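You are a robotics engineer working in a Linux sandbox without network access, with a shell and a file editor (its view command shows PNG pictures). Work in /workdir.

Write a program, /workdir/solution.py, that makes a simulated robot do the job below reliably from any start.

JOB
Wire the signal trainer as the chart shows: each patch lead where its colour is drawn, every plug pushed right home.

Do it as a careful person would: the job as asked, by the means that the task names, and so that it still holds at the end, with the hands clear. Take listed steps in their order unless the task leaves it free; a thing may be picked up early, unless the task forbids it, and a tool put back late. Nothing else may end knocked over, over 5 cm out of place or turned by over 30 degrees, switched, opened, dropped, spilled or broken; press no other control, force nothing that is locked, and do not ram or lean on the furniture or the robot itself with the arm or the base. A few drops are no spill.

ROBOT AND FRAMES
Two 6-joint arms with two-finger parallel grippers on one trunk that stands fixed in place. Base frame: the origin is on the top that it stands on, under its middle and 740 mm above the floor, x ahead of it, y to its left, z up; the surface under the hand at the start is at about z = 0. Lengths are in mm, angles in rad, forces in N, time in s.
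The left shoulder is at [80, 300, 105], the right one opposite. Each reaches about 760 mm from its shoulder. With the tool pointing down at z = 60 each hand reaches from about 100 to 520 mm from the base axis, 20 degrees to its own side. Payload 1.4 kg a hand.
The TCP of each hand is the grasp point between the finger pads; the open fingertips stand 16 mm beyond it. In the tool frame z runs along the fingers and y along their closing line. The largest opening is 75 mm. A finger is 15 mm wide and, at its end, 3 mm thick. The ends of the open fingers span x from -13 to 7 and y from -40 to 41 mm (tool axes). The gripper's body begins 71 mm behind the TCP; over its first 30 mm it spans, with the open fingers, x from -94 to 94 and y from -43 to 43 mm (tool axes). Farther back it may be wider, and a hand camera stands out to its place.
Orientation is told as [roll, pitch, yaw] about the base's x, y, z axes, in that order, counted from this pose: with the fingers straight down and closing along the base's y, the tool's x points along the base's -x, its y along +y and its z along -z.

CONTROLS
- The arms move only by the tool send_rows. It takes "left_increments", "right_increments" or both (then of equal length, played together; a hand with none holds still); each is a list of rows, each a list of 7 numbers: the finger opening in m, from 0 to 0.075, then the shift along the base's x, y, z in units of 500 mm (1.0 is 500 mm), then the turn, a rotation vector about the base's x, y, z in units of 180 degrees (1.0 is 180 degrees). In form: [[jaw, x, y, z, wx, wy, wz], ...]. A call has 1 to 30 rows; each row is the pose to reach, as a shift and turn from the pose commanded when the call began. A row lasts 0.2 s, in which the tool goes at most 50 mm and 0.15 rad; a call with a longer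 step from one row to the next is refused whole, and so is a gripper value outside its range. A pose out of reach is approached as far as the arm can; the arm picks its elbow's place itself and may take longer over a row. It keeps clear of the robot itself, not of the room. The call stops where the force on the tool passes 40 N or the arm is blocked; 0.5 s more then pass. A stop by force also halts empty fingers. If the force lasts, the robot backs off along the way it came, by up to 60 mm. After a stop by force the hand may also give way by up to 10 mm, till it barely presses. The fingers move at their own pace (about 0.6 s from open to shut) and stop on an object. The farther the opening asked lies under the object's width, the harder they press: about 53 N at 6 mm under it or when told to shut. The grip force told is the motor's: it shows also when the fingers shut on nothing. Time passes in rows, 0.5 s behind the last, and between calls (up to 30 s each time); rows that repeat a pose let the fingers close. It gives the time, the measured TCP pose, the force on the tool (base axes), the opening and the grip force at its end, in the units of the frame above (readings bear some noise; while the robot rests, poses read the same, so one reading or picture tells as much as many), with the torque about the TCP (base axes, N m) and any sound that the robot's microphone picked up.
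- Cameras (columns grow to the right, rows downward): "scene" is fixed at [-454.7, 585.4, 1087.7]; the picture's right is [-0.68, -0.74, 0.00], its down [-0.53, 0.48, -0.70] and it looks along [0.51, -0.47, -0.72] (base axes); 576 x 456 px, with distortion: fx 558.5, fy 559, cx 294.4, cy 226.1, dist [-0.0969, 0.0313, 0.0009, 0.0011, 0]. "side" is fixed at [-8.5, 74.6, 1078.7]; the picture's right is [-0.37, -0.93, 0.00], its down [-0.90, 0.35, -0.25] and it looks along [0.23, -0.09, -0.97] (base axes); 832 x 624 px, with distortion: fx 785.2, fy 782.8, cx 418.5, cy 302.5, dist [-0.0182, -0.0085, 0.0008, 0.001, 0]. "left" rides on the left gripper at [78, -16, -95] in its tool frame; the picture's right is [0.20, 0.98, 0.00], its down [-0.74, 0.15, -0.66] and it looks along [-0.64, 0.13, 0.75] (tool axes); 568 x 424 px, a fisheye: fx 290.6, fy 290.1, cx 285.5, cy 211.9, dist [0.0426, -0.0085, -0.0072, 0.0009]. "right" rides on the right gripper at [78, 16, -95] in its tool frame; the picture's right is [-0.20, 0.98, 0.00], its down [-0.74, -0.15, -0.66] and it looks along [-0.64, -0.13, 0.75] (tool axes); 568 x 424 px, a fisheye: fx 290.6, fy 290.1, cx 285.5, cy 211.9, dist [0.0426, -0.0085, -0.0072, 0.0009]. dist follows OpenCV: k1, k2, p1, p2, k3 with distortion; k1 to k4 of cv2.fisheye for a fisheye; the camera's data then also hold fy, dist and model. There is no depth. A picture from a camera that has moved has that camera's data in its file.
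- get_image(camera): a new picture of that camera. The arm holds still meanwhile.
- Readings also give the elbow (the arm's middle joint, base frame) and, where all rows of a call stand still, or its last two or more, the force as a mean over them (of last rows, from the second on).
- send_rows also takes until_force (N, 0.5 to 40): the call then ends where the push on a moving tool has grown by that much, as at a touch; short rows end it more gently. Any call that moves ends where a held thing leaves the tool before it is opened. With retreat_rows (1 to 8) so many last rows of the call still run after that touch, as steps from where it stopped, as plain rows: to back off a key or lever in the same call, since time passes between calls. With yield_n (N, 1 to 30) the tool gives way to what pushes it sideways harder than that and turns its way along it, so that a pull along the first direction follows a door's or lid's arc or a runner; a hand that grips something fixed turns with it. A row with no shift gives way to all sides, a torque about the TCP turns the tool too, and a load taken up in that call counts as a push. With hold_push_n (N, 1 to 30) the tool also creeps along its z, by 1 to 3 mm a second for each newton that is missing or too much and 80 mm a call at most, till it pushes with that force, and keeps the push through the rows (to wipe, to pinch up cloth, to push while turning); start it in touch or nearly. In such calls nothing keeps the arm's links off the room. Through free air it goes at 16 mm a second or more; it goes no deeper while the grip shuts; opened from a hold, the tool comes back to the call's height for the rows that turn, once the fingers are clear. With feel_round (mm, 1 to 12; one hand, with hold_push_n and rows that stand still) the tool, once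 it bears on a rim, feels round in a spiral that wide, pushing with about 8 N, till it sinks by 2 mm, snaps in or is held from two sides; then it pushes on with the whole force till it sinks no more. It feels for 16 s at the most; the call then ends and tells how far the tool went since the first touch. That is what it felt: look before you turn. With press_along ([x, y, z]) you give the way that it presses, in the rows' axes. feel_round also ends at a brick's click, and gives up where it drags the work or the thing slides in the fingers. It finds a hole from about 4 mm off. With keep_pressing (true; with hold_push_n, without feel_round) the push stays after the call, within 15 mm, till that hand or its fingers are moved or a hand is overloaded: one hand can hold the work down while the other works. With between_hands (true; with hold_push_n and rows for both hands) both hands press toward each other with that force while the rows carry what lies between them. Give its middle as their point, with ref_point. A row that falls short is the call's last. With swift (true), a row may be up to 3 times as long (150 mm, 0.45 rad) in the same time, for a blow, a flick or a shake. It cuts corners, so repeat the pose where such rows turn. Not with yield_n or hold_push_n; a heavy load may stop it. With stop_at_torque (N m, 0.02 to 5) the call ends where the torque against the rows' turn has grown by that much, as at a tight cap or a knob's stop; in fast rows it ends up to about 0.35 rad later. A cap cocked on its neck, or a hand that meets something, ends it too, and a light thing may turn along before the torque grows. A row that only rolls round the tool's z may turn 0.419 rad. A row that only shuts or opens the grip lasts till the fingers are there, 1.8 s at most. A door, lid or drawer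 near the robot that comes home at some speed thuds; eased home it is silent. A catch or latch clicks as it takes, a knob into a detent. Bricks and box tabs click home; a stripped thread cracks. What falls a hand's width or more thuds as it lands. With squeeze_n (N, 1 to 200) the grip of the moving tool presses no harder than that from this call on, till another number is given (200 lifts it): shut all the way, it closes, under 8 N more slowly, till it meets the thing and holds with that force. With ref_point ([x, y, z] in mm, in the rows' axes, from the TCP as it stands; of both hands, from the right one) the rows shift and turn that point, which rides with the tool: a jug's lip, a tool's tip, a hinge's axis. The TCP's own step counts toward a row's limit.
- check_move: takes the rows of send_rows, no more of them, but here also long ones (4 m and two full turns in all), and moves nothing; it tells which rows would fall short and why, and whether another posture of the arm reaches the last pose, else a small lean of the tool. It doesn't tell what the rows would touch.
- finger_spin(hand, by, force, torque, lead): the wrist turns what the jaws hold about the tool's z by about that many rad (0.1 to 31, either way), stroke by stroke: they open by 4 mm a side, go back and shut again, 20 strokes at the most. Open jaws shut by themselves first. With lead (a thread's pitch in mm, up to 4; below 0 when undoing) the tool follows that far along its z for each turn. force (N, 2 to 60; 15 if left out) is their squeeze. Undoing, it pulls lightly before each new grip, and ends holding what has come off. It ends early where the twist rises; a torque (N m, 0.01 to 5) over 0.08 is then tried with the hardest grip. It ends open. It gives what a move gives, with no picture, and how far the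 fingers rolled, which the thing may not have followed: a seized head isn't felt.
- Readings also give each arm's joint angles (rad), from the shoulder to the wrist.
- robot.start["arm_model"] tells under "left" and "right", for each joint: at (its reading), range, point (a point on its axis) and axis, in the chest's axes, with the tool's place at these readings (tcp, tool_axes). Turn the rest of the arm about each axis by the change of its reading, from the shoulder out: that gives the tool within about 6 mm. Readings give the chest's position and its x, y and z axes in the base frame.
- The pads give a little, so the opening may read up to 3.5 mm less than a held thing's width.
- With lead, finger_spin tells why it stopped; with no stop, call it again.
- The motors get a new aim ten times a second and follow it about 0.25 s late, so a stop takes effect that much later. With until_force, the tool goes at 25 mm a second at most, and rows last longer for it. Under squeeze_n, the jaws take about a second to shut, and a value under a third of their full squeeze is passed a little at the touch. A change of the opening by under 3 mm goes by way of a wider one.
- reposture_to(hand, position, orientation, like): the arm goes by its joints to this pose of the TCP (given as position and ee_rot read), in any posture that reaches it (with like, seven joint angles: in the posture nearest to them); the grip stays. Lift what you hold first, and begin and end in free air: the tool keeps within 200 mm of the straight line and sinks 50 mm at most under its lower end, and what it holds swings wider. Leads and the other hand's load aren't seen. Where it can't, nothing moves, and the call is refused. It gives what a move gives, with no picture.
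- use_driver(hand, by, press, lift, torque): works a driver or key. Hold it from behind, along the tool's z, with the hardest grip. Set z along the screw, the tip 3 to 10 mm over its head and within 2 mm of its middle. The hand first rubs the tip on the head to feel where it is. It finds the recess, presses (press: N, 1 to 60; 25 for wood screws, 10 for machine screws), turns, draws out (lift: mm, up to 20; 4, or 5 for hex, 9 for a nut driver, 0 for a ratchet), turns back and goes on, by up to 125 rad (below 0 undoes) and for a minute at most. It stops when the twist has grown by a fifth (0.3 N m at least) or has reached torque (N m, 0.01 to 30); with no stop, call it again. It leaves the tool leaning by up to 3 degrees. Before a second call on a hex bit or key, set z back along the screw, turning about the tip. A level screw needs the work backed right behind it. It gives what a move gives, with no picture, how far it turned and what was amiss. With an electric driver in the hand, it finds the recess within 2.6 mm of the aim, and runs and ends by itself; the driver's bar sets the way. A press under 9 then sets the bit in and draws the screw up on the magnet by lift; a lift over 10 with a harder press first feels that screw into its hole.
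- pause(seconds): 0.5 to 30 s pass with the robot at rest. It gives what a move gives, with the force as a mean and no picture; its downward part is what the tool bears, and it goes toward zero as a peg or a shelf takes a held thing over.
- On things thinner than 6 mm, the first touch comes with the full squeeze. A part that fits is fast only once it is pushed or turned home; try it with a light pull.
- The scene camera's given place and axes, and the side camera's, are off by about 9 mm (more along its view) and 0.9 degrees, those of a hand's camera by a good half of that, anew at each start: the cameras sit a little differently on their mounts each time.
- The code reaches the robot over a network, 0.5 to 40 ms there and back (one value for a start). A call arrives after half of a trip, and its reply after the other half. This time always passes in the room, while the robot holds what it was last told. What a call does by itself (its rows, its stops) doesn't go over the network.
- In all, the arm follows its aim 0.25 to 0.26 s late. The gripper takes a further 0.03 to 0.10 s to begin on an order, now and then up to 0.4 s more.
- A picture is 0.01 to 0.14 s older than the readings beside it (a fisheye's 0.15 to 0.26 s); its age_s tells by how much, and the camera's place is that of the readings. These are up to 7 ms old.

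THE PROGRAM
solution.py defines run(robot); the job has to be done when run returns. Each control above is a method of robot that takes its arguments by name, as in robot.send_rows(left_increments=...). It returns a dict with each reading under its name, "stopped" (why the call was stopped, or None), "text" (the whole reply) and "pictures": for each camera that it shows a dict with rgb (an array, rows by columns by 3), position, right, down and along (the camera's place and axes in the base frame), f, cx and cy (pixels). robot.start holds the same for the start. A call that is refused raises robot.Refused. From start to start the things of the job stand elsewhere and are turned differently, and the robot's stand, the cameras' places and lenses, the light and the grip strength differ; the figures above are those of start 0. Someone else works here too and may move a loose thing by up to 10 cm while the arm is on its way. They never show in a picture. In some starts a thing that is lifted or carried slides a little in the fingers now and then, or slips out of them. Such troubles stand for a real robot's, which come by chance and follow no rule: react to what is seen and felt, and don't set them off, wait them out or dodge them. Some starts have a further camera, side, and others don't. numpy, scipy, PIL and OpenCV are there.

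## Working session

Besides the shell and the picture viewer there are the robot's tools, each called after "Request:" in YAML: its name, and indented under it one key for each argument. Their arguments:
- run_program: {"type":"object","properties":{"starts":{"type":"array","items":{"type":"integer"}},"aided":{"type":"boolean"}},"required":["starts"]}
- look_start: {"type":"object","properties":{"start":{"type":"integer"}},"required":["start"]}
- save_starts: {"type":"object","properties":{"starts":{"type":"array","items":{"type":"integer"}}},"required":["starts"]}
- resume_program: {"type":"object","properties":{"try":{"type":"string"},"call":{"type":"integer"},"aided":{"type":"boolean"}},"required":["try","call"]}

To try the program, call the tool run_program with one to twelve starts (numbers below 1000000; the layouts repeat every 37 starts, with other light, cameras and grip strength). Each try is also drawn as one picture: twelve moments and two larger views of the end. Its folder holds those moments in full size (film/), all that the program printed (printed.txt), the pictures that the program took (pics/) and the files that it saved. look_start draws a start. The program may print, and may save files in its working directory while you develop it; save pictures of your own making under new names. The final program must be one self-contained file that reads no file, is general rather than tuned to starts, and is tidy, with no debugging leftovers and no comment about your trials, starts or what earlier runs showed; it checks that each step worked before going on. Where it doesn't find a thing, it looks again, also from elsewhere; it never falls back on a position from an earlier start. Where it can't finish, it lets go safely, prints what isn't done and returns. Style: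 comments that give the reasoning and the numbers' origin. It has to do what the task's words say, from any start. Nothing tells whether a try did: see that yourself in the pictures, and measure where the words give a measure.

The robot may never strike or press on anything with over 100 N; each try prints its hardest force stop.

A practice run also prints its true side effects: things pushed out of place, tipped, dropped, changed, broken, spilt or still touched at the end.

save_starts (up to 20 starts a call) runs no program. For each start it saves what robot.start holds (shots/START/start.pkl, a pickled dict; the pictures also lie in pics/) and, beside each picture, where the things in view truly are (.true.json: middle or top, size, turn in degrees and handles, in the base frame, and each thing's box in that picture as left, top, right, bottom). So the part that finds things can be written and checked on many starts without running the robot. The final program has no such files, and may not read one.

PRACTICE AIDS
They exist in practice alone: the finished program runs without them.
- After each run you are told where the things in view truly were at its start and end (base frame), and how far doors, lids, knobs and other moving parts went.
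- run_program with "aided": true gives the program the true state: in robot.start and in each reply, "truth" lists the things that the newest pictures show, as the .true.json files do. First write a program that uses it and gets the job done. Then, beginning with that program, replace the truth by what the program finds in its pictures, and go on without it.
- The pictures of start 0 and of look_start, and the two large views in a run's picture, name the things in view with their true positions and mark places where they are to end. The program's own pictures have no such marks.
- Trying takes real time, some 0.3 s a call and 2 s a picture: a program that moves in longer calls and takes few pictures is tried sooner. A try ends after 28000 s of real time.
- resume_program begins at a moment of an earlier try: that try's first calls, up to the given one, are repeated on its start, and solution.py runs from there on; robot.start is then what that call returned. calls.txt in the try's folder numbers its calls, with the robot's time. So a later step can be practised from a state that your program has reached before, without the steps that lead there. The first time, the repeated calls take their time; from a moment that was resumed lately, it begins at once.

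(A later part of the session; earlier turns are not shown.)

```bash
cd /workdir && cat src/e_bench.py src/f_chart.py
```

```text
# ---------------------------------------------------------------- what the hands must keep clear of

CHART_LEAN, CHART_HALF_WIDTH, CHART_HEIGHT = 30.5 * DEG, 214., 270.
PAD = np.array([1., 0., 11.])       # middle of the fingertips' pads, in the tool frame
PIN = TIP - HALF_BODY[0]
OPENINGS = 28., 20.                 # around a plug: with 8 mm to spare a side, or 4 mm in a crowd
SHUT = 6.                           # fingers hide least when nearly shut; a cable still slips through
GRIP_BACK = 5.                      # gripped so far behind its middle, a plug ends well between the pads


def held_plug(grip):
    """Middle and axes, in the tool frame, of a plug held at grip = (x, y, z, slant)."""
    return grip[..., :3], turn(1, grip[..., 3] - np.pi / 2)


def held_tip(grip):
    middle, axes = held_plug(grip)
    return middle + TIP * axes[..., 0]


def turned(grip, slant):
    """The grips after turning to these slants; the plug turns about a point 10 mm behind its middle."""
    return np.c_[grip[:3] + 10 * vec(np.sin(slant) - np.sin(grip[3]), 0, np.cos(slant) - np.cos(grip[3])), slant]


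def finger_rear(z):
    return np.interp(-z, [-16, 35, 58], [-5, -48, -96])


def finger_shape(opening):
    """One finger as measured from pictures: (level, front and rear, inner and outer face, xyz)."""
    z = np.linspace(16, -58, 11)[:, None]
    up = (16 - z) / 74
    x = np.c_[7 + 0 * z, finger_rear(z)]
    return np.stack([vec(x, opening / 2, z), vec(x, opening / 2 + 3 + np.c_[24 * up ** 1.5, 10 * up], z)], 2)


def past_fingers(eye, points, opening):
    """1 for points (tool frame) that the hand's camera sees past the nearer finger, 0 for others."""
    part = np.maximum((np.sign(eye[1]) * opening / 2 - points[..., 1]) / (eye[1] - points[..., 1]), 0)
    x, _, z = np.moveaxis(points + part[..., None] * (eye - points), -1, 0)
    return ramp(np.maximum(x - 7, z - 16), -1, 1)


def hand_spheres(opening, camera):
    """The hand as spheres (x, y, z, radius); their margin grows with the distance from the fingertips."""
    spheres = []
    for front, rear in finger_shape(opening)[:, :, 1]:
        ring, radius = [front, rear, rear * [1, -1, 1], front * [1, -1, 1], front], (16 - front[2]) / 12
        for a, b in zip(ring, ring[1:]):
            spheres += [(*point, radius) for point in np.linspace(a, b, int(norm(b - a) / (7 + 2 * radius)) + 2)[1:]]
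    spheres += [(x, y, z, 14) for x in (-88, -44, 0) for y in (-38, 0, 38) for z in (-72, -95)]
    spheres += [(-44, 0, -130, 40), (*camera + [4, 0, -5], 21)]
    spheres += [(x, camera[1] * x / 80, -101, 12) for x in (25, 45, 65)]
    return np.array(spheres)


def tip_drop(R, opening):
    """How far the lowest corner of the fingertips lies under the TCP."""
    return -(R[..., 2, :] @ vec(*combos([-5, 7], [-3 - opening / 2, 3 + opening / 2], 16)).T).min(-1)


def open_sight(view, margin=7):
    """1 where a hand camera's picture shows the room, 0 where it shows the hand or the lens's rim."""
    lens, hidden = view.at(*view.arm.camera()), np.zeros(view.rgb.shape[:2], np.uint8)
    for side in (1, -1):
        uv = lens.project(finger_shape(view.width) * [1, side, 1])
        for level in range(len(uv) - 1):
            cv2.fillConvexPoly(hidden, cv2.convexHull(uv[level:level + 2].reshape(-1, 2).astype(np.int32)), 1)
    rail = lens.project(vec(7, np.linspace(-70, 70, 9), -65))
    cv2.fillPoly(hidden, [np.vstack([rail, rail[::-1] + [0, 300]]).astype(np.int32)], 1)
    hidden[norm(np.indices(hidden.shape).T - view.centre[::-1]).T > 1.07 * view.focal[0]] = 1
    return 1 - cv2.dilate(hidden, np.ones((2 * margin + 1,) * 2)).astype(np.float32)


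def box_distance(points, low, high):
    over = np.maximum(low - points, points - high)
    return norm(np.maximum(over, 0)) + np.minimum(over.max(-1), 0)


def post_distance(points, xy, radius, top):
    return np.maximum(norm(points[..., :2] - xy) - radius, points[..., 2] - top)


class Tether:
    """The cable of a held plug, wound about the fingers as about a drum.

    It leaves them on the side away from the pin (`way`) and runs to `anchor`: the seated other
    plug if `fixed`, else where the rest of the lead lies.
    """
    LENGTH, DRUM = 320., 38.

    def __init__(self, arm, q, way, anchor, fixed):
        self.kin, self.anchor, self.fixed = arm.kin, anchor, fixed
        self.exit = np.pi * (way < 0)
        self.bearing = 0.
        wound = self.along(q[None])[1][0]
        self.bearing = wrap(wound) + q[0] - q[5] + self.exit

    def along(self, q):
        """The anchor's bearing, the winding and the spare length at postures (last axis but one)."""
        p, R = self.kin.forward(q)
        to = self.anchor - p - R @ [-25, 0, -25]
        bearings = np.unwrap(np.insert(bearing(to), 0, self.bearing, -1))[..., 1:]
        wound = bearings - (q[..., 0] - q[..., 5]) - self.exit
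        flat = norm(to[..., :2]) + self.DRUM * np.maximum(abs(wound) - 70 * DEG, 0)
        # The bends behind the two plugs take about 45 mm.
        return bearings, wound, self.LENGTH - 45 - np.hypot(flat, to[..., 2]) * self.fixed

    def after(self, q):
        moved = copy.copy(self)
        moved.bearing = self.along(q)[0][-1]
        return moved

    def cost(self, q):
        _, wound, spare = self.along(q)
        # Wound by more than half a turn, a fixed cable pulls hard enough to turn the plug in the fingers.
        return (3 * np.maximum(abs(wound) / (130 * DEG) - 1, 0) ** 2 + 5 * np.maximum(1 - spare / 80, 0) ** 2
                + self.fixed * np.maximum(abs(wound) - np.pi, 0) * 6).max(-1)


Grasp = collections.namedtuple('Grasp', 'cost p R grip opening')


class Bench:
    """Where the trainer, the chart and the table's edges are, and which sockets are filled."""

    def __init__(self, arms):
        self.arms = arms
        self.t, self.yaw = np.zeros(3), 0.
        self.chart = None               # foot of the chart's face: (middle, yaw)
        self.edges = []                 # (outward normal, offset): walls may stand at the table's edges
        self.seated = {}                # socket: colour
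        self.twists = {}                # socket: bearing of a side of its plug, in the trainer's frame
        self.random, self.restless = np.random.default_rng(0), 0.

    def whim(self, n):
        """Random surcharges, so that what has failed is not tried the same way again."""
        return self.restless * self.random.random(n)

    @property
    def R(self):
        return turn(2, self.yaw)

    def local(self, points):
        return (points - self.t) @ self.R

    def world(self, points):
        return points @ self.R.T + self.t

    def floor(self, points):
        """Height of the surface under points: the panel or the table."""
        return TOP * (box_distance(self.local(points) * [1, 1, 0] + UP, *CASE) < 0)

    def clearance(self, points, floor=0.):
        """Distance of points from everything above the `floor`, which is the table or the panel."""
        local = self.local(points)
        gaps = [post_distance(points, (0, 0), 55, 2000)]        # the pole of the cameras
        gaps += [box_distance(local, *CASE)] * (floor < TOP)
        gaps += [post_distance(local, xy, 12, TOP + 25) for xy in KNOBS]
        gaps += [post_distance(local, SOCKETS[i, :2], 8, TOP + 38) for i in self.seated]
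        for arm in self.arms:
            gaps += [post_distance(points, arm.kin.base[:2], 50, 150),
                     box_distance(points - arm.kin.base, [-38, -102, -20], [38, 102, 15])]
        if self.chart is None:          # until it is found, it may stand anywhere behind the trainer
            behind, half_width = local - [55, 0, 0], 330
        else:
            behind, half_width = (points - self.chart[0]) @ turn(2, self.chart[1]), CHART_HALF_WIDTH
        gaps += [behind @ [-np.cos(CHART_LEAN), 0, np.sin(CHART_LEAN)]]
        gaps[-1] = np.maximum.reduce([gaps[-1], abs(behind[..., 1]) - half_width, behind[..., 2] - CHART_HEIGHT])
        gaps += [offset - points @ normal for normal, offset in self.edges]
        return np.minimum.reduce(gaps)

    def shown(self, eye, points):
        """Whether points lie in the open, with nothing known between them and the eye."""
        way = points[:, None] + np.arange(0, 130, 8)[:, None] * unit(eye - points)[:, None]
        return (self.clearance(way).min(1) > 1) & (unit(eye - points)[:, 2] > .45)

    def thicket(self, points):
        """0 to 1: whether seated leads may arch up to these points; they stand 100 to 145 mm high."""
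        beside = box_distance(self.local(points) * [1, 1, 0] + UP, *CASE)
        return bool(self.seated) * ramp(beside, 70, 30) * ramp(points[..., 2], 150, 120)

    def room(self, arm, q, opening, floor=None, grip=None):
        """Least clearance of the hand, and of a plug held at `grip`, at motor angles q.

        The fingertips may touch the `floor`, if one is given.
        """
        spheres = hand_spheres(opening, arm.mount.t)
        if grip is not None:
            spheres = np.vstack([spheres, np.r_[held_tip(grip), 3], np.r_[(held_tip(grip) + grip[:3]) / 2, 7]])
        q = q + arm.bend(q)
        (p, R), joints = arm.kin.forward(q), arm.kin.joints(q)
        points = p[..., None, :] + spheres[:, :3] @ inv(R)
        # The motor of the wrist's second joint stands out from the wrist centre.
        motor = apply(turn(2, q[..., 0]) @ turn(1, arm.kin.plane(q)[1]), [70, 0, 0])[..., None, :]
        points = np.concatenate([points, joints[..., 3:, :], joints[..., 3:, :] + motor], -2)
        radii = np.r_[spheres[:, 3], 42, 45]
        height = points[..., 2] + (0 if floor is None else np.r_[ramp(spheres[:, 2], -30, 0) * 20, 0, 0] - floor)
        shoulder, upper = joints[..., :1, :], joints[..., 1:2, :] - joints[..., :1, :]
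        along = np.clip(((points - shoulder) * upper).sum(-1) / (upper * upper).sum(-1), 0, 1)
        own_arm = norm(points - shoulder - along[..., None] * upper) - 45
        return (np.minimum.reduce([self.clearance(points, floor or 0), height, own_arm]) - radii).min(-1)

    def cost(self, arm, q, opening, wanted=10., floor=None, tether=None):
        """Price of passing through the postures q (last axis but one): infinite if impossible."""
        margin = arm.kin.margin(q).min(-1)
        cost = np.full(margin.shape, np.inf)
        possible = margin > .035
        if possible.any():
            room = self.room(arm, q[possible], opening, floor).min(-1)
            cost[possible] = np.where(room < 0, np.inf, 2 * ramp(room, wanted, 0) ** 2
                                      + ramp(margin[possible], .2, .035) ** 2)
        return cost + (tether.cost(q) if tether else 0)

    # ------------------------------------------------------------ choosing poses

    def viewpoints(self, arm, target, distances, lowest, tilts=(-40, -25, -10, 5, 15)):
        """Postures in which the target shows just ahead of the fingers, and their prices."""
        side, tilt, distance = combos(bearing(arm.kin.base - target) + np.arange(-100, 101, 20) * DEG,
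                                      np.array(tilts) * DEG, distances)
        R = tool_axes(side, tilt)
        p = target - apply(R, arm.mount.t + distance[:, None] * unit(vec(-.35, -arm.mount.t[1] / 200, 1)))
        q = arm.solve(p, R)
        cost = self.cost(arm, q[:, None], arm.jaw, wanted=40) + np.where(p[:, 2] < lowest, np.inf, 0)
        return q, cost + ramp(-tilt, -.2, .7) ** 2 + 3 * self.thicket(p + R @ PAD)

    def straddles(self, arm, plug, opening, along, way, lean, roll, skew):
        """Poses of the open fingers about a plug, `along` mm ahead of its middle, and their prices."""
        pose = plug.pose
        R = turn(2, pose[3] + skew) @ turn(0, roll) @ tool_axes((way < 0) * np.pi, way * lean)
        # The fingertips go down to the floor, unless the plug hangs well above it.
        spot = pose[:3] + along * plug_axes(pose)[:, 0]
        height = max(plug.floor, spot[2] - 13) + tip_drop(R, 12)
        p = spot - R[:, :, 0] - R[:, :, 2] * ((spot[2] - R[:, 2, 0] - height) / R[:, 2, 2])[:, None]
        q = arm.solve(p[:, None] + np.array([0, 30])[:, None] * UP, R[:, None])
        tips = vec(*combos([-5, 1, 7], np.outer([-1, 1], np.linspace(min(10, opening / 2), opening / 2 + 4, 4)), 13))
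        return p, R, (self.cost(arm, q, opening, floor=plug.floor) + self.whim(len(p))
                      + 25 * plug.clutter(p[:, None] + tips @ inv(R)).mean(1))

    def grasps(self, arm, plug, opening):
        """Ways to take a plug so that it can be turned upright, cheapest first.

        The slant is the pin's angle from the fingers' direction toward the camera side. The
        hand leans over the plug's cable end if it can, so that little turning is left to do.
        """
        pose, wide = plug.pose, opening > 24
        way, lean, roll, skew = combos([1, -1], np.r_[-30:10:10, 10:41:5] * DEG, np.arange(-20, 21, 10) * DEG,
                                       np.array([-30, -15, 0, 15, 30] if wide else [0]) * DEG)
        p, R, cost = self.straddles(arm, plug, opening, -GRIP_BACK, way, lean, roll, skew)
        grip = np.c_[apply(inv(R), pose[:3] - p) * [1, 0, 1], way * (np.pi / 2 - pose[4] - lean)]
        cost += (ramp(abs(grip[:, 3]), 55 * DEG, 110 * DEG) * 4 + (roll / (13 * DEG)) ** 2
                 + (skew / (16 * DEG)) ** 2 + 1.5 * (not wide))
        cost[lean > np.where(way > 0, 31, 41) * DEG] = np.inf       # the fingers' sloping edge limits this
        return [Grasp(cost[i], p[i], R[i], grip[i], opening) for i in np.argsort(cost) if cost[i] < np.inf]

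    def any_grasp(self, arm, plug):
        """The best way to get hold of a hemmed-in plug by its sleeve or its body."""
        way, lean, roll, skew = combos([1, -1], *[np.arange(-n, n + 1, 15) * DEG for n in (30, 30, 45)])
        found = []
        for along, opening, surcharge in ((-19, 20, 1), (-19, 13, 2.5), (-7, 28, 0), (-7, 20, 1.5), (-7, 15, 4),
                                          (7, 28, .3), (7, 20, 1.8), (7, 15, 4)):
            p, R, cost = self.straddles(arm, plug, opening, along, way, lean, roll, skew)
            cost += surcharge + (lean / .6) ** 2 + (roll / .4) ** 2 + (skew * 20 / opening / .45) ** 2
            found.append(Grasp(cost.min(), p[cost.argmin()], R[cost.argmin()], None, opening))
        return min(found, key=lambda grasp: grasp.cost)

    def crowding(self, points, clutter, takers):
        """Price of leaving a plug on the points (last axis but one), for one of these arms to take it."""
        crowd = clutter(points[..., None, :] + 18 * heading(np.arange(4) * np.pi / 2)).mean((-1, -2))
        reach = np.min([abs(norm(points.mean(-2) - arm.kin.base) - 330) for arm in takers], 0)
        return 8 * ramp(self.clearance(points).min(-1), 65, 0) + 10 * crowd + 10 * ramp(reach, 110, 250)

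    def clearings(self, arm, plug, grasp, anchor, takers):
        """Where to lay down a plug so that it is easy to take, as (price, p, R, its pose there)."""
        at = plug.pose[:3]
        x, y, yaw = combos(np.arange(-240, 241, 20.), np.arange(-240, 241, 20.), np.arange(-60, 61, 30) * DEG)
        spots = at + vec(x, y, -plug.floor)
        along = spots[:, None] + np.array([-40, -15, 10, 35])[:, None] * heading(plug.pose[3] + yaw)[:, None]
        # The cable comes from the anchor and turns the plug round unless the pin points away from it.
        against = 1 - (unit(spots - anchor) * heading(plug.pose[3] + yaw)).sum(-1)
        cost = (self.crowding(along, plug.clutter, takers) + norm(spots - at) / 80 + abs(yaw)
                + against + 10 * ramp(norm(spots - anchor), 200, 280) + self.whim(len(spots)))
        best = np.argsort(np.where(norm(spots - at) > 30, cost, np.inf))[:150]
        p, R = spots[best] + apply(turn(2, yaw[best]), grasp.p - at), turn(2, yaw[best]) @ grasp.R
        cost = cost[best] + self.cost(arm, arm.solve(p, R)[:, None], grasp.opening, 20., 0.)
        found = []
        for i in np.argsort(cost)[:10]:
            laid = plug._replace(pose=np.r_[spots[best[i], :2], 6, plug.pose[3] + yaw[best[i]], 0, 0], floor=0., sure=False)
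            then = min([again.cost for taker in takers for again in self.grasps(taker, laid, OPENINGS[0])[:1]] + [15])
            found.append((cost[i] + then, p[i], R[i], laid))
        return sorted((way for way in found if way[0] < np.inf), key=lambda way: way[0])

    def open_spot(self, arm, socket, clutter, takers):
        """A free place on the table that an arm reaches, within a lead's length of a socket."""
        hole = self.world(SOCKETS[socket]) * [1, 1, 0]
        spots = hole + grid(-260, 261, -260, 261, 20.).reshape(-1, 3)
        around = spots[:, None] + 30 * heading(np.arange(6) * np.pi / 3) + 6 * UP
        return spots[np.argmin(self.crowding(around, clutter, takers) + self.crowding(around, clutter, [arm])
                               + 20 * ramp(norm(spots - hole), 190, 270) + self.whim(len(spots)))]

    def over(self, arm, spot, heights, near):
        """The easiest posture that holds the hand over a spot at one of these heights, the first preferred."""
        side, tilt, rank = combos(np.arange(12) * np.pi / 6, np.arange(-75, 76, 15) * DEG, np.arange(len(heights)))
        q = arm.solve(spot * [1, 1, 0] + np.array(heights)[rank, None] * UP, tool_axes(side, tilt))
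        cost = self.cost(arm, q[:, None], 12, 30.) + 2 * rank + norm((q - near)[:, 3:])
        if cost.min() == np.inf:
            raise Setback('the hand cannot be held over a free place')
        return q[cost.argmin()]

    def pivots(self, arm, grip, goal, near, tether):
        """Ways to turn a held plug to the slant `goal` against a wall of the trainer.

        The pin's tip creeps up the wall while the hand swings up and in: first till the plug is
        nearly upright, then tilting. Returns (price, direction of the push, p, R, grips) along it.
        """
        walls = ([(x, s * CASE[1, 1], -s * np.pi / 2) for s in (1, -1) for x in np.linspace(-112, 22, 6)]
                 + [(CASE[0, 0], y, 0.) for y in np.linspace(-126, 126, 9)])
        wall, skew, dip = combos(np.arange(len(walls)), np.array([-20, 0, 20]) * DEG, np.array([35, 42, 50]) * DEG)
        x, y, push = np.array(walls)[wall].T
        spot, push = self.world(vec(x, y, 0)), push + self.yaw + skew
        way, part = 1 if grip[3] > goal else -1, np.linspace(0, 1, 9)
        last = way * 10 * DEG - goal
        first = way * np.minimum(np.pi / 2 - dip - way * grip[3], way * last)
        R = tool_axes(push[:, None] + (way < 0) * np.pi, first[:, None] + ramp(part, .35, 1) * (last - first[:, None]))
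        grips = turned(grip, grip[3] + part * (goal - grip[3]))
        p = (spot - 2 * heading(push))[:, None] + (TOP - 22 + 9 * part)[:, None] * UP - apply(R, held_tip(grips))
        cost = (self.cost(arm, arm.solve(p[:, ::2], R[:, ::2]), 12, wanted=6, tether=tether) + (norm(spot - near) / 140) ** 2
                + abs(skew) * 2 + ramp(dip, 50 * DEG, 35 * DEG) ** 2 + self.whim(len(p)))
        return [(cost[i], heading(push[i]), p[i], R[i], grips) for i in np.argsort(cost)[:8] if cost[i] < np.inf]

    def insertions(self, arm, socket, slants, tether=None, sides=None, opening=18, middle=(PAD, [10, 0, 19])):
        """Ways to hold a plug upright over a socket, as (price, camera side, slant), cheapest first.

        Until the plug's `middle` in the hand is known, it is taken to be the worst for the room
        when it is home, and the worst for the reach when it hovers.
        """
        hole = self.world(SOCKETS[socket])
        side, slant = combos(bearing(arm.kin.base - hole) + np.arange(-120, 121, 10) * DEG if sides is None else sides, slants)
        R = tool_axes(side, -slant)
        q = arm.solve(hole + np.outer([TIP - PIN + 4, TIP + 22], UP) - apply(R[:, None], middle), R[:, None])
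        cost = (self.cost(arm, q, opening, 15., tether=tether) + ((slant - 21 * DEG) / (12 * DEG)) ** 2
                + .1 * q[:, 0, 5] ** 2 + self.whim(len(q)))
        return [(cost[i], side[i], slant[i]) for i in np.argsort(cost) if cost[i] < np.inf]

    def slant_for(self, arm, socket):
        """The best slant for an arm at a socket, such that 5 degrees more or less will do as well; or None."""
        ways = self.insertions(arm, socket, np.arange(5, 36, 5) * DEG)
        slants = {round(slant / DEG) for _, _, slant in ways}
        return next((slant for _, _, slant in ways if {round(slant / DEG) + d for d in (-5, 5)} <= slants), None)


def panel_white(views):
    """A camera's colour cast, from the brighter half of the white panel (views in its frame)."""
    spots = grid(-110, 25, -130, 130, 5., TOP)
    paper = np.concatenate([sample(v.rgb, v.project(spots)) for v in views]).reshape(-1, 3).astype(float)
    paper = np.median(paper[paper.sum(1) >= np.median(paper.sum(1))], 0) + 1
    return paper / paper.mean()


def find_edges(views):
    """Straight ends of the table's green top near the trainer, as (normal, offset) in its frame."""
    spots = grid(-480, 421, -520, 521, 5.)
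    table, seen = np.zeros((2,) + spots.shape[:2], bool)
    for view in views:
        rgb = smooth(sample(view.rgb, view.project(spots)) / panel_white([view]), .7)
        shows = rgb.min(-1) > 0
        green = norm(rgb / (rgb.sum(-1, keepdims=True) + 1e-9) - TABLE_HUE) < .025
        table |= ndimage.binary_opening(green, np.ones((7, 7)))
        seen |= shows
    edges = []
    for side in (0, np.pi / 2, -np.pi / 2) if table.sum() > 2000 else ():
        normals = heading(side + np.arange(-15, 15.1, .5) * DEG)
        reach = np.sort(spots[table] @ normals.T, 0)
        i = reach[-150:].var(0).argmin()        # the true edge has most of the table right along it
        beyond = spots @ normals[i] - reach[-60, i]
        if (seen & (beyond > 20) & (beyond < 30)).sum() > 200:
            edges.append((normals[i], reach[-60, i]))
    return edges


# ---------------------------------------------------------------- the chart

# The chart draws the panel 1.153 times its size. Spots on it are told (up the face, to the left)
# from the middle of the drawing, which is 160 mm above the table.
DOTS = SOCKETS[:, :2] * 1.153 + [37, 0]
CHART_MIDDLE = 160.
# The chart's inks, as parts of the paper's brightness.
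INKS = {'red': (.9, .25, .25), 'yellow': (1.1, .9, .27), 'blue': (.27, .45, .9),
        'green': (.23, .58, .33), 'white': (1.1, 1.1, 1.1), 'black': (.24, .24, .25)}


def on_chart(pose, spots):
    """Base-frame points of spots, for poses of the chart: middle (3), yaw, lean, roll."""
    face = vec(0, spots[..., 1], spots[..., 0])
    points = face.reshape(-1, 3) @ inv(plug_axes(pose)) + pose[..., None, :3]
    return points.reshape(pose.shape[:-1] + face.shape)


def circle(radius, n):
    return radius * heading((np.arange(n) + .5) * 2 * np.pi / n)[:, :2]


def find_chart(bench, view):
    """The chart's pose in one view, from the pattern of its dots, and their mean contrast."""
    ink = np.dstack([smooth(np.log(view.rgb.min(-1) + np.float32(10)), .8), view.sight])

    def score(poses, blur):
        # Every dot has a dark or coloured rim that ends 9 mm from its middle.
        n = 5 if blur > 2.5 else 10
        spots = DOTS[:, None, None] + np.array([circle(7.5 - blur, n), circle(10 + blur, n)])
        values = sample(ink, view.project(on_chart(poses, spots)))
        contrast = np.clip(values[..., 1, :, 0] - values[..., 0, :, 0], 0, .6).mean(-1)
        return ((contrast * (values[..., 1].min((-1, -2)) > .9)).mean(-1)
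                - .01 * (((poses[:, 4:] - [CHART_LEAN, 0]) / [.06, .03]) ** 2).sum(-1))
    x, y, z, yaw = combos(np.arange(130, 330, 8.), np.arange(-130, 131, 5.), CHART_MIDDLE + np.arange(-12, 13, 6),
                          np.array([-12, -4, 4, 12]) * DEG)
    poses = np.c_[bench.world(vec(x, y, z)), vec(bench.yaw + yaw, CHART_LEAN, 0)]
    rough = np.concatenate([score(part, 3.) for part in np.array_split(poses, 8)])
    fits = np.array([optimise(score, poses[i], [8, 4, 6, .07, .04, .02], rounds=20, size=300)
                     for i in np.argsort(-rough)[:4]])
    return fits[score(fits, .7).argmax()], score(fits, .7).max()


def chart_foot(sights):
    """Middle and yaw of the foot of the chart's face, as fits (pose, view) pairs together."""
    def pose(x):
        return np.r_[x, CHART_LEAN, 0]
    x = least_squares(lambda x: np.concatenate([
        (view.project(on_chart(pose(x), DOTS)) - view.project(on_chart(seen, DOTS))).ravel()
        for seen, view in sights]), sights[0][0][:4], x_scale=[1, 1, 1, .01]).x
    return on_chart(pose(x), np.array([-x[2] / np.cos(CHART_LEAN), 0])), x[3]


def read_chart(sights):
    """{colour: (socket, socket)} as drawn, or None unless every lead is plain to read."""
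    step, corner = 1.5, np.array([-70., -180.])
    spots, sheets = grid(corner[0], 65, corner[1], 180, step)[..., :2], []
    for pose, view in sights:
        uv = view.project(on_chart(pose, spots))
        sheet, seen = sample(view.rgb.astype(np.float32), uv), sample(view.sight, uv) > .9
        paper = smooth(cv2.morphologyEx(smooth(sheet, 1), cv2.MORPH_CLOSE, np.ones((19, 19))), 3)
        sheets.append(np.ma.array(sheet / (paper + 1), mask=np.dstack([~seen] * 3)))
    sheet = np.ma.median(np.ma.stack(sheets), 0).filled(9).astype(np.float32)

    def colours(spots):
        return sample(sheet, ((spots - corner) / step)[..., ::-1])

    def match(spots, ink):
        return ramp(norm(colours(spots) - ink), .5, .2).mean(-1)
    if colours(DOTS[:, None] + circle(6, 6)).max() > 2:     # a dot shows in no view
        return None
    lines = DOTS[:, None, None] + np.linspace(.2, .8, 13)[:, None] * (DOTS - DOTS[:, None])[:, :, None]
    wiring = {}
    for colour, ink in INKS.items():
        # A plug fills its dot to the middle, where a free socket is drawn with a dark hole.
        dots = np.minimum(match(DOTS[:, None] + circle(1, 3), ink), match(DOTS[:, None] + circle(4.5, 6), ink))
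        pairs = np.triu(np.minimum.outer(dots, dots) * (1 + match(lines, ink)), 1)
        second, best = np.argsort(pairs, None)[-2:]
        DBG.read.append((round(pairs.flat[best], 2), round(pairs.flat[second], 2)))  #DBG
        if pairs.flat[best] < .6 or pairs.flat[second] > .75 * pairs.flat[best]:
            return None
        wiring[colour] = tuple(int(i) for i in np.unravel_index(best, pairs.shape))
    return wiring if len({i for pair in wiring.values() for i in pair}) == 2 * len(wiring) else None
```

```bash
cd /workdir && cat src/g_setup.py
```

```text
# ---------------------------------------------------------------- getting to know the place

class Setback(Exception):
    """A step did not work; the job goes on with a new look."""


class Lost(Setback):
    """A loose plug cannot be seen, or not be reached."""


class Workplace:
    """The arms, what they know of the bench, and their ways through free air."""
    LEG = 80.                           # mm between checks for a cable that has caught the hand

    def __init__(self, robot):
        self.robot = robot
        self.arms = [Arm(robot, hand) for hand in ('left', 'right')]
        self.bench = Bench(self.arms)
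        self.workers = []               # arms that reach the trainer
        self.active = None
        self.wiring = {}                # colour: its two sockets
        self.edges = []                 # the table's, in the trainer's frame
        self.recent = collections.deque(maxlen=10)      # the latest views
        self.shaken = False             # whether the trainer may have been moved

    def look(self, arm):
        view = arm.look()
        view.sight = open_sight(view)
        self.recent.append(view)
        DBG.look(self, view)  #DBG
        return view

    def lifted(self, arm, q, height):
        """Motor angles from q straight up to `height`."""
        p, R = arm.place(q)
        return np.vstack([q, arm.reach(vec(p[0], p[1], np.arange(height, p[2] + 2, -20)[::-1]), R)])

    def way(self, arm, goal, lowest):
        """Motor angles up, across and down to `goal`, on the lowest way that is clear.

        The joints swing the hand out toward the chart, so the way across may have to be bent inward.
        """
        heights, ways = (0, 110, 140, 170, 210), []
        line = np.linspace(arm.pose[0], arm.place(goal)[0], 12)
        if norm(line[-1] - line[0]) > 50 and self.bench.floor(line).any():
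            # The empty hand goes over the cables' arches; a held lead would drag its other end along.
            heights = (165, 210, 135) if self.bench.seated and arm.jaw else (135, 170, 210)
        for height, inward in sorted(itertools.product(heights, (0, 40, 80, 140)),
                                     key=lambda way: heights.index(way[0]) + way[1] / 50):
            up, down = (self.lifted(arm, q, max(height, lowest)) for q in (arm.q, goal))
            across = np.linspace(up[-1], down[-1], 25)[1:-1]
            if inward:
                (p, R), bow = arm.place(across), np.sin(np.arange(1, 24) * np.pi / 24) ** .6
                across = arm.reach(p - inward * bow[:, None] * heading(bearing(p - arm.kin.base)), R)
            path = np.vstack([up[-1], across, down[::-1]])      # straight up is always the way out
            room = self.bench.room(arm, path, max(arm.jaw, 12), 0., arm.held)
            spare = (room - np.minimum(12, np.linspace(room[0], room[-1], len(room)) - 3)).min()
            if arm.tether:
                spare = min(spare, arm.tether.along(np.vstack([up, path]))[2].min() / 3 - 3)
            ways.append((spare, np.vstack([up[1:], across[2::3] if inward else across[:0], down[::-1]])))
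            if spare >= 0:
                DBG.say('travel', arm.hand, 'way', height, inward, 'to', self.bench.local(arm.place(goal)[0]))  #DBG
                return ways[-1][1]
        spare, path = max(ways, key=lambda way: way[0])
        DBG.say('travel', arm.hand, 'spare', round(spare), 'to', self.bench.local(arm.place(goal)[0]))  #DBG
        if spare < -10:
            raise Setback('no clear way for the %s arm' % arm.hand)
        return path

    def advance(self, arm, path, hold=1):
        """Follows a path leg by leg; returns the number of legs left undone.

        A cable that catches the hand bends the soft wrist long before the force stops the arm,
        and before the trainer slides. The hand then goes back along that leg.
        """
        path = np.vstack([arm.q, path])
        steps = norm(np.diff(arm.kin.forward(path)[0], axis=0)) + 40 * norm(np.diff(path[:, 3:], axis=0))
        length = np.r_[0, np.cumsum(steps + 1e-6)]
        legs = int(length[-1] / self.LEG) + 1 if self.bench.seated or not arm.jaw else 1
        for left in range(legs, 0, -1):
            begin, end = length[-1] * (1 - np.array([left, left - 1]) / legs)
            marks = np.r_[begin, length[(length > begin + 3) & (length < end - 3)], end]
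            leg = np.array([np.interp(marks, length, q) for q in path.T]).T
            stopped = arm.follow(leg[1:], hold=hold * (left == 1), touching=left > 1)
            if stopped and 'held thing' in stopped and arm.width > 9.5:     # the plug only settled in the grip
                stopped = arm.follow(leg[-1:], hold=hold)
            if stopped or arm.held_back(.06 if left > 1 else .12):
                DBG.snag(self, arm, left, legs)  #DBG
                arm.follow(leg[max(norm(leg - arm.q).argmin() - 1, 0)::-1])
                self.shaken = True
                return left
        return 0

    def unhook(self, arm, attempt):
        """Tries to shed a cable that has caught the empty hand.

        Nearer to the panel the cable is slack. There the hand rises upright, or dips its camera
        and backs away, or spins one way or the other.
        """
        p, R = arm.pose
        spot, side, arm.jaw = (p + self.bench.world(MIDDLE)) * [.5, .5, 0], bearing(R[:, 0]), 40.
        back, height, tilt = np.array([[(0, 150, 0), (0, 260, 0)], [(0, 170, -55), (90, 170, -55)],
                                       [(0, 190, 0)] * 2, [(0, 190, 0)] * 2][attempt]).T
        path = arm.reach(spot - back[:, None] * heading(side) + height[:, None] * UP, tool_axes(side, tilt * DEG))
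        path[:, 5] = arm.q[5] + wrap(path[:, 5] - arm.q[5]) + np.array([0, (0, 0, 2.6, -2.6)[attempt]])
        path = arm.kin.limited(path)
        DBG.say('== UNHOOK', attempt)  #DBG
        with contextlib.suppress(Setback):
            if not self.advance(arm, self.way(arm, path[0], 0)) and self.bench.room(arm, np.linspace(*path, 9), 40).min() > 0:
                self.advance(arm, path[1:])

    def travel(self, arm, goal, lowest=0., hold=1):
        """Takes an arm to the motor angles `goal`, with the other one out of its way."""
        if self.active not in (None, arm):
            self.park(self.active)
        self.active, jaw = arm, arm.jaw
        for attempt in range(5):
            left = self.advance(arm, self.way(arm, goal, lowest), hold)
            if not left:
                return
            if left == 1 or not jaw or attempt == 4:    # something is in the way, or a held lead is caught
                raise Setback('the %s arm was held up on its way' % arm.hand)
            self.unhook(arm, attempt)
            arm.jaw = jaw

    def park(self, arm):
        """Folds an arm back over its own side of the table."""
        self.active = arm
        for yaw, lean in ((.15, -.45), (.6, -.3), (.15, -.2)):
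            with contextlib.suppress(Setback):
                self.travel(arm, np.array([yaw * np.sign(arm.kin.base[1]), lean, 1.85, 1.15, np.pi / 2, 0]), 170)
                self.active = None
                return
        raise Setback('the %s arm does not come clear' % arm.hand)

    def look_at(self, arm, target, distances=(190, 230), lowest=120., unlike=(), near=None, **options):
        """A picture of the target from a direction unlike that of the given views, in a posture
        near the given one; None if it is out of reach."""
        q, cost = self.bench.viewpoints(arm, target, distances, lowest, **options)
        p, R = arm.place(q)
        cost += .15 * norm(q - arm.q) if near is None else .6 * norm(q - near)
        for view in unlike:
            cost += 3 * ramp(norm(unit(p + R @ arm.mount.t - target) - unit(view.t - target)), .55, 0)
        for i in np.argsort(cost)[:3]:
            with contextlib.suppress(Setback):
                if cost[i] < np.inf:
                    self.travel(arm, q[i], lowest, hold=2)
                    return self.look(arm)
        return None

    # ------------------------------------------------------------ trainer and arms

    def place_trainer(self, x, y, yaw):
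        """The table's edges were seen from the trainer, so they get better with its place."""
        bench = self.bench
        bench.t, bench.yaw = vec(x, y, 0), yaw
        bench.edges = [(bench.R @ normal, offset + bench.t @ bench.R @ normal) for normal, offset in self.edges]

    def find_trainer(self, pictures):
        """Roughly, from the pictures of the fixed cameras."""
        views = [View(picture) for picture in pictures]
        fits = [search_panel(view, (120, 640, -760, 560), 2., np.arange(-40, 41, 1.5) * DEG) for view in views]
        if max(fits)[0] < 4.5:          # of 14 sockets; clutter reaches about 3
            raise Setback('the trainer was not found')
        self.edges = find_edges([view.within(vec(x, y, 0), turn(2, yaw))
                                 for view, (score, x, y, yaw) in zip(views, fits) if score > 4.5])
        self.place_trainer(*max(fits)[1:])

    def locate_trainer(self):
        """Looks whether the trainer still stands where it did; two views must agree that it does not."""
        bench, views = self.bench, []
        arm = self.active if self.active in self.workers else self.workers[-1]
        places, arm.jaw = [np.r_[bench.world(MIDDLE)[:2], bench.yaw]], SHUT
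        for _ in range(4):
            view = self.look_at(arm, bench.world(MIDDLE), (230, 270), 165, unlike=views)
            views += [view] if view else []
            placed = view and self.print.register(self.print.search(view.within(bench.t, bench.R)))
            if placed:
                R = view.R @ placed.R.T
                place = np.r_[(view.t + R @ (MIDDLE - placed.t))[:2], bearing(R[:, 0])]
                # The calibration is good to about 2 mm and 0.5 degrees.
                agree = [i for i, other in enumerate(places) if norm((place - other) / [4, 4, 1.3 * DEG]) < 1]
                DBG.say('trainer', (place - places[0]) / [1, 1, DEG], agree)  #DBG
                if agree and agree[0]:
                    x, y, bench.yaw = (place + places[agree[0]]) / 2
                    bench.t = (vec(x, y, 0) - bench.R @ MIDDLE) * [1, 1, 0]
                if agree:
                    break
                places.append(place)
        self.shaken = False

    def calibrate(self, sightings):
        """Fits the arms' errors and the trainer's place to the sockets seen in many views."""
        bench, n = self.bench, len(SPREAD)
        arms = [arm for arm in self.arms if any(view.arm is arm for view, _ in sightings)]
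        data = []
        for arm in arms:
            views, found = zip(*[s for s in sightings if s[0].arm is arm])
            data.append((np.array([v.q for v in views]), np.array([v.lag for v in views]),
                         np.repeat(np.arange(len(views)), [len(f) for f in found]),
                         SOCKETS[[i for f in found for i in f]], np.array([uv for f in found for uv in f.values()])))

        def misfits(x):
            for k, (arm, (q, lag, index, sockets, pixels)) in enumerate(zip(arms, data)):
                errors = USUAL + SPREAD * x[3 + n * k:][:n]
                (p, R), (t, M) = arm.place(q, lag, errors), arm.camera(errors)
                points = sockets @ turn(2, x[2]).T + vec(x[0], x[1], 0)
                yield arm.mount.lens(apply(inv(R @ M)[index], points - (p + R @ t)[index])) - pixels
        x = np.concatenate([bench.t[:2], [bench.yaw]] + [(arm.errors - USUAL) / SPREAD for arm in arms])
        # The sockets of one view share its error, so each counts as if it were 2 px uncertain.
        x = least_squares(lambda x: np.r_[np.vstack(list(misfits(x))).ravel() / 2, x[3:]], x,
                          x_scale=np.r_[10, 10, .03, np.ones(len(x) - 3)]).x
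        self.place_trainer(*x[:3])
        for k, arm in enumerate(arms):
            arm.errors = USUAL + SPREAD * x[3 + n * k:][:n]
        return np.concatenate([np.sqrt(np.bincount(d[2], norm(e) ** 2) / np.bincount(d[2]))
                               for d, e in zip(data, misfits(x))])

    def refreshed(self, view):
        """A view placed anew by the latest calibration."""
        placed = view.arm.view(view.picture, view.q, view.lag)
        placed.sight, placed.width = view.sight, view.width
        return placed

    def tour(self):
        """Looks at the panel from postures as unlike as possible; returns the views."""
        bench, sightings, views = self.bench, [], []
        self.workers = [arm for arm in self.arms if norm(bench.world(CASE.mean(0)) - arm.kin.base) < 560]
        for arm in sorted(self.workers, key=lambda arm: norm(bench.t - arm.kin.base)):
            visited, good, arm.jaw = [], 0, SHUT
            while good < 10 and len(visited) < 18:
                # The first view keeps well away, as the trainer's place may be 40 mm off until then.
                options = [bench.viewpoints(arm, bench.world(vec(x, y, TOP)), (170, 210, 250), 120 if good > 2 else 165)
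                           for x in (-70, -20) for y in (-60, 0, 60)]
                q, cost = (np.concatenate(part) for part in zip(*options))
                if visited:
                    cost -= 5 * norm((q[:, None] - visited) * [1.5, 1, 1, 1, 1.3, .6]).min(1) * min(1, .3 + .25 * good)
                if cost.min() == np.inf:
                    break
                visited.append(q[cost.argmin()])
                try:
                    self.travel(arm, visited[-1], 140, hold=2)
                except Setback:
                    continue
                views.append(self.look(arm))
                found = find_collars(views[-1].within(bench.t, bench.R), 40 if good > 2 else 110)
                DBG.say('tour', arm.hand, len(found))  #DBG
                if len(found) >= 6:
                    good += 1
                    sightings.append((views[-1], found))
                    errors = self.calibrate(sightings)
            if good < 6:
                self.workers.remove(arm)
        if not self.workers:
            raise Setback('the hand cameras did not get to see the panel')
        if np.median(errors) > 2 or errors.max() > 6:   # px; a sound fit leaves under 1
            raise Setback('the trainer did not stay in its place')
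        DBG.say('calibrated', errors, bench.t, bench.yaw / DEG, [a.errors * np.r_[[1e3] * 18, 1, 1, 1, [1e3] * 5] for a in self.workers])  #DBG
        placed = [resect(self.refreshed(view).within(bench.t, bench.R), SOCKETS[list(found)],
                         np.array(list(found.values())), .7, 4., .015) for view, found in sightings]
        for arm in self.workers:
            arm.white = panel_white([view for view in placed if view.arm is arm])
        self.print = Print(placed)
        return [self.refreshed(view) for view in views]

    def study_chart(self):
        """Looks at the chart from several sides, until two views place it and it is plain to read."""
        bench, views, sights = self.bench, [], []
        for attempt in range(10):
            target = bench.world(vec(190, (0, 60, -60)[attempt % 3], CHART_MIDDLE - 15))
            arm = self.active if self.active in self.workers and attempt < 5 else self.workers[attempt % len(self.workers)]
            view = self.look_at(arm, target, (260, 300, 340), 150, unlike=views, tilts=(-75, -60, -45))
            if view:
                views.append(view)
                pose, contrast = find_chart(bench, view)
                DBG.say('chart', contrast)  #DBG
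                if contrast > .38:      # a true fit gives 0.4 to 0.6
                    sights.append((pose, view))
            wiring = read_chart(sights) if len(sights) > (attempt < 5) else None
            if wiring:
                self.wiring, bench.chart = wiring, chart_foot(sights)
                DBG.say('chart', bench.local(bench.chart[0]), (bench.chart[1] - bench.yaw) / DEG, self.wiring)  #DBG
                return
        raise Setback('the chart could not be read')

    def prepare(self):
        """Finds the trainer, calibrates the arms on it and reads the chart; returns the views of the panel.

        If that fails, the arms are folded back, as they may hide the trainer, and all is done anew.
        """
        pictures = {k: v for k, v in self.robot.start['pictures'].items() if k in ('scene', 'side')}
        self.bench.t = vec(900, 0, 0)   # out of the way until it is found
        for attempt in range(3):
            try:
                self.find_trainer(pictures.values())
                views = self.tour()
                self.study_chart()
                return views
            except Setback as setback:
                DBG.say('SETBACK', setback)  #DBG
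                if attempt == 2:
                    raise
            for arm in self.arms:
                arm.errors = USUAL.copy()
                with contextlib.suppress(Setback):
                    self.park(arm)
            pictures = {k: self.robot.get_image(camera=k)['pictures'][k] for k in pictures}
```

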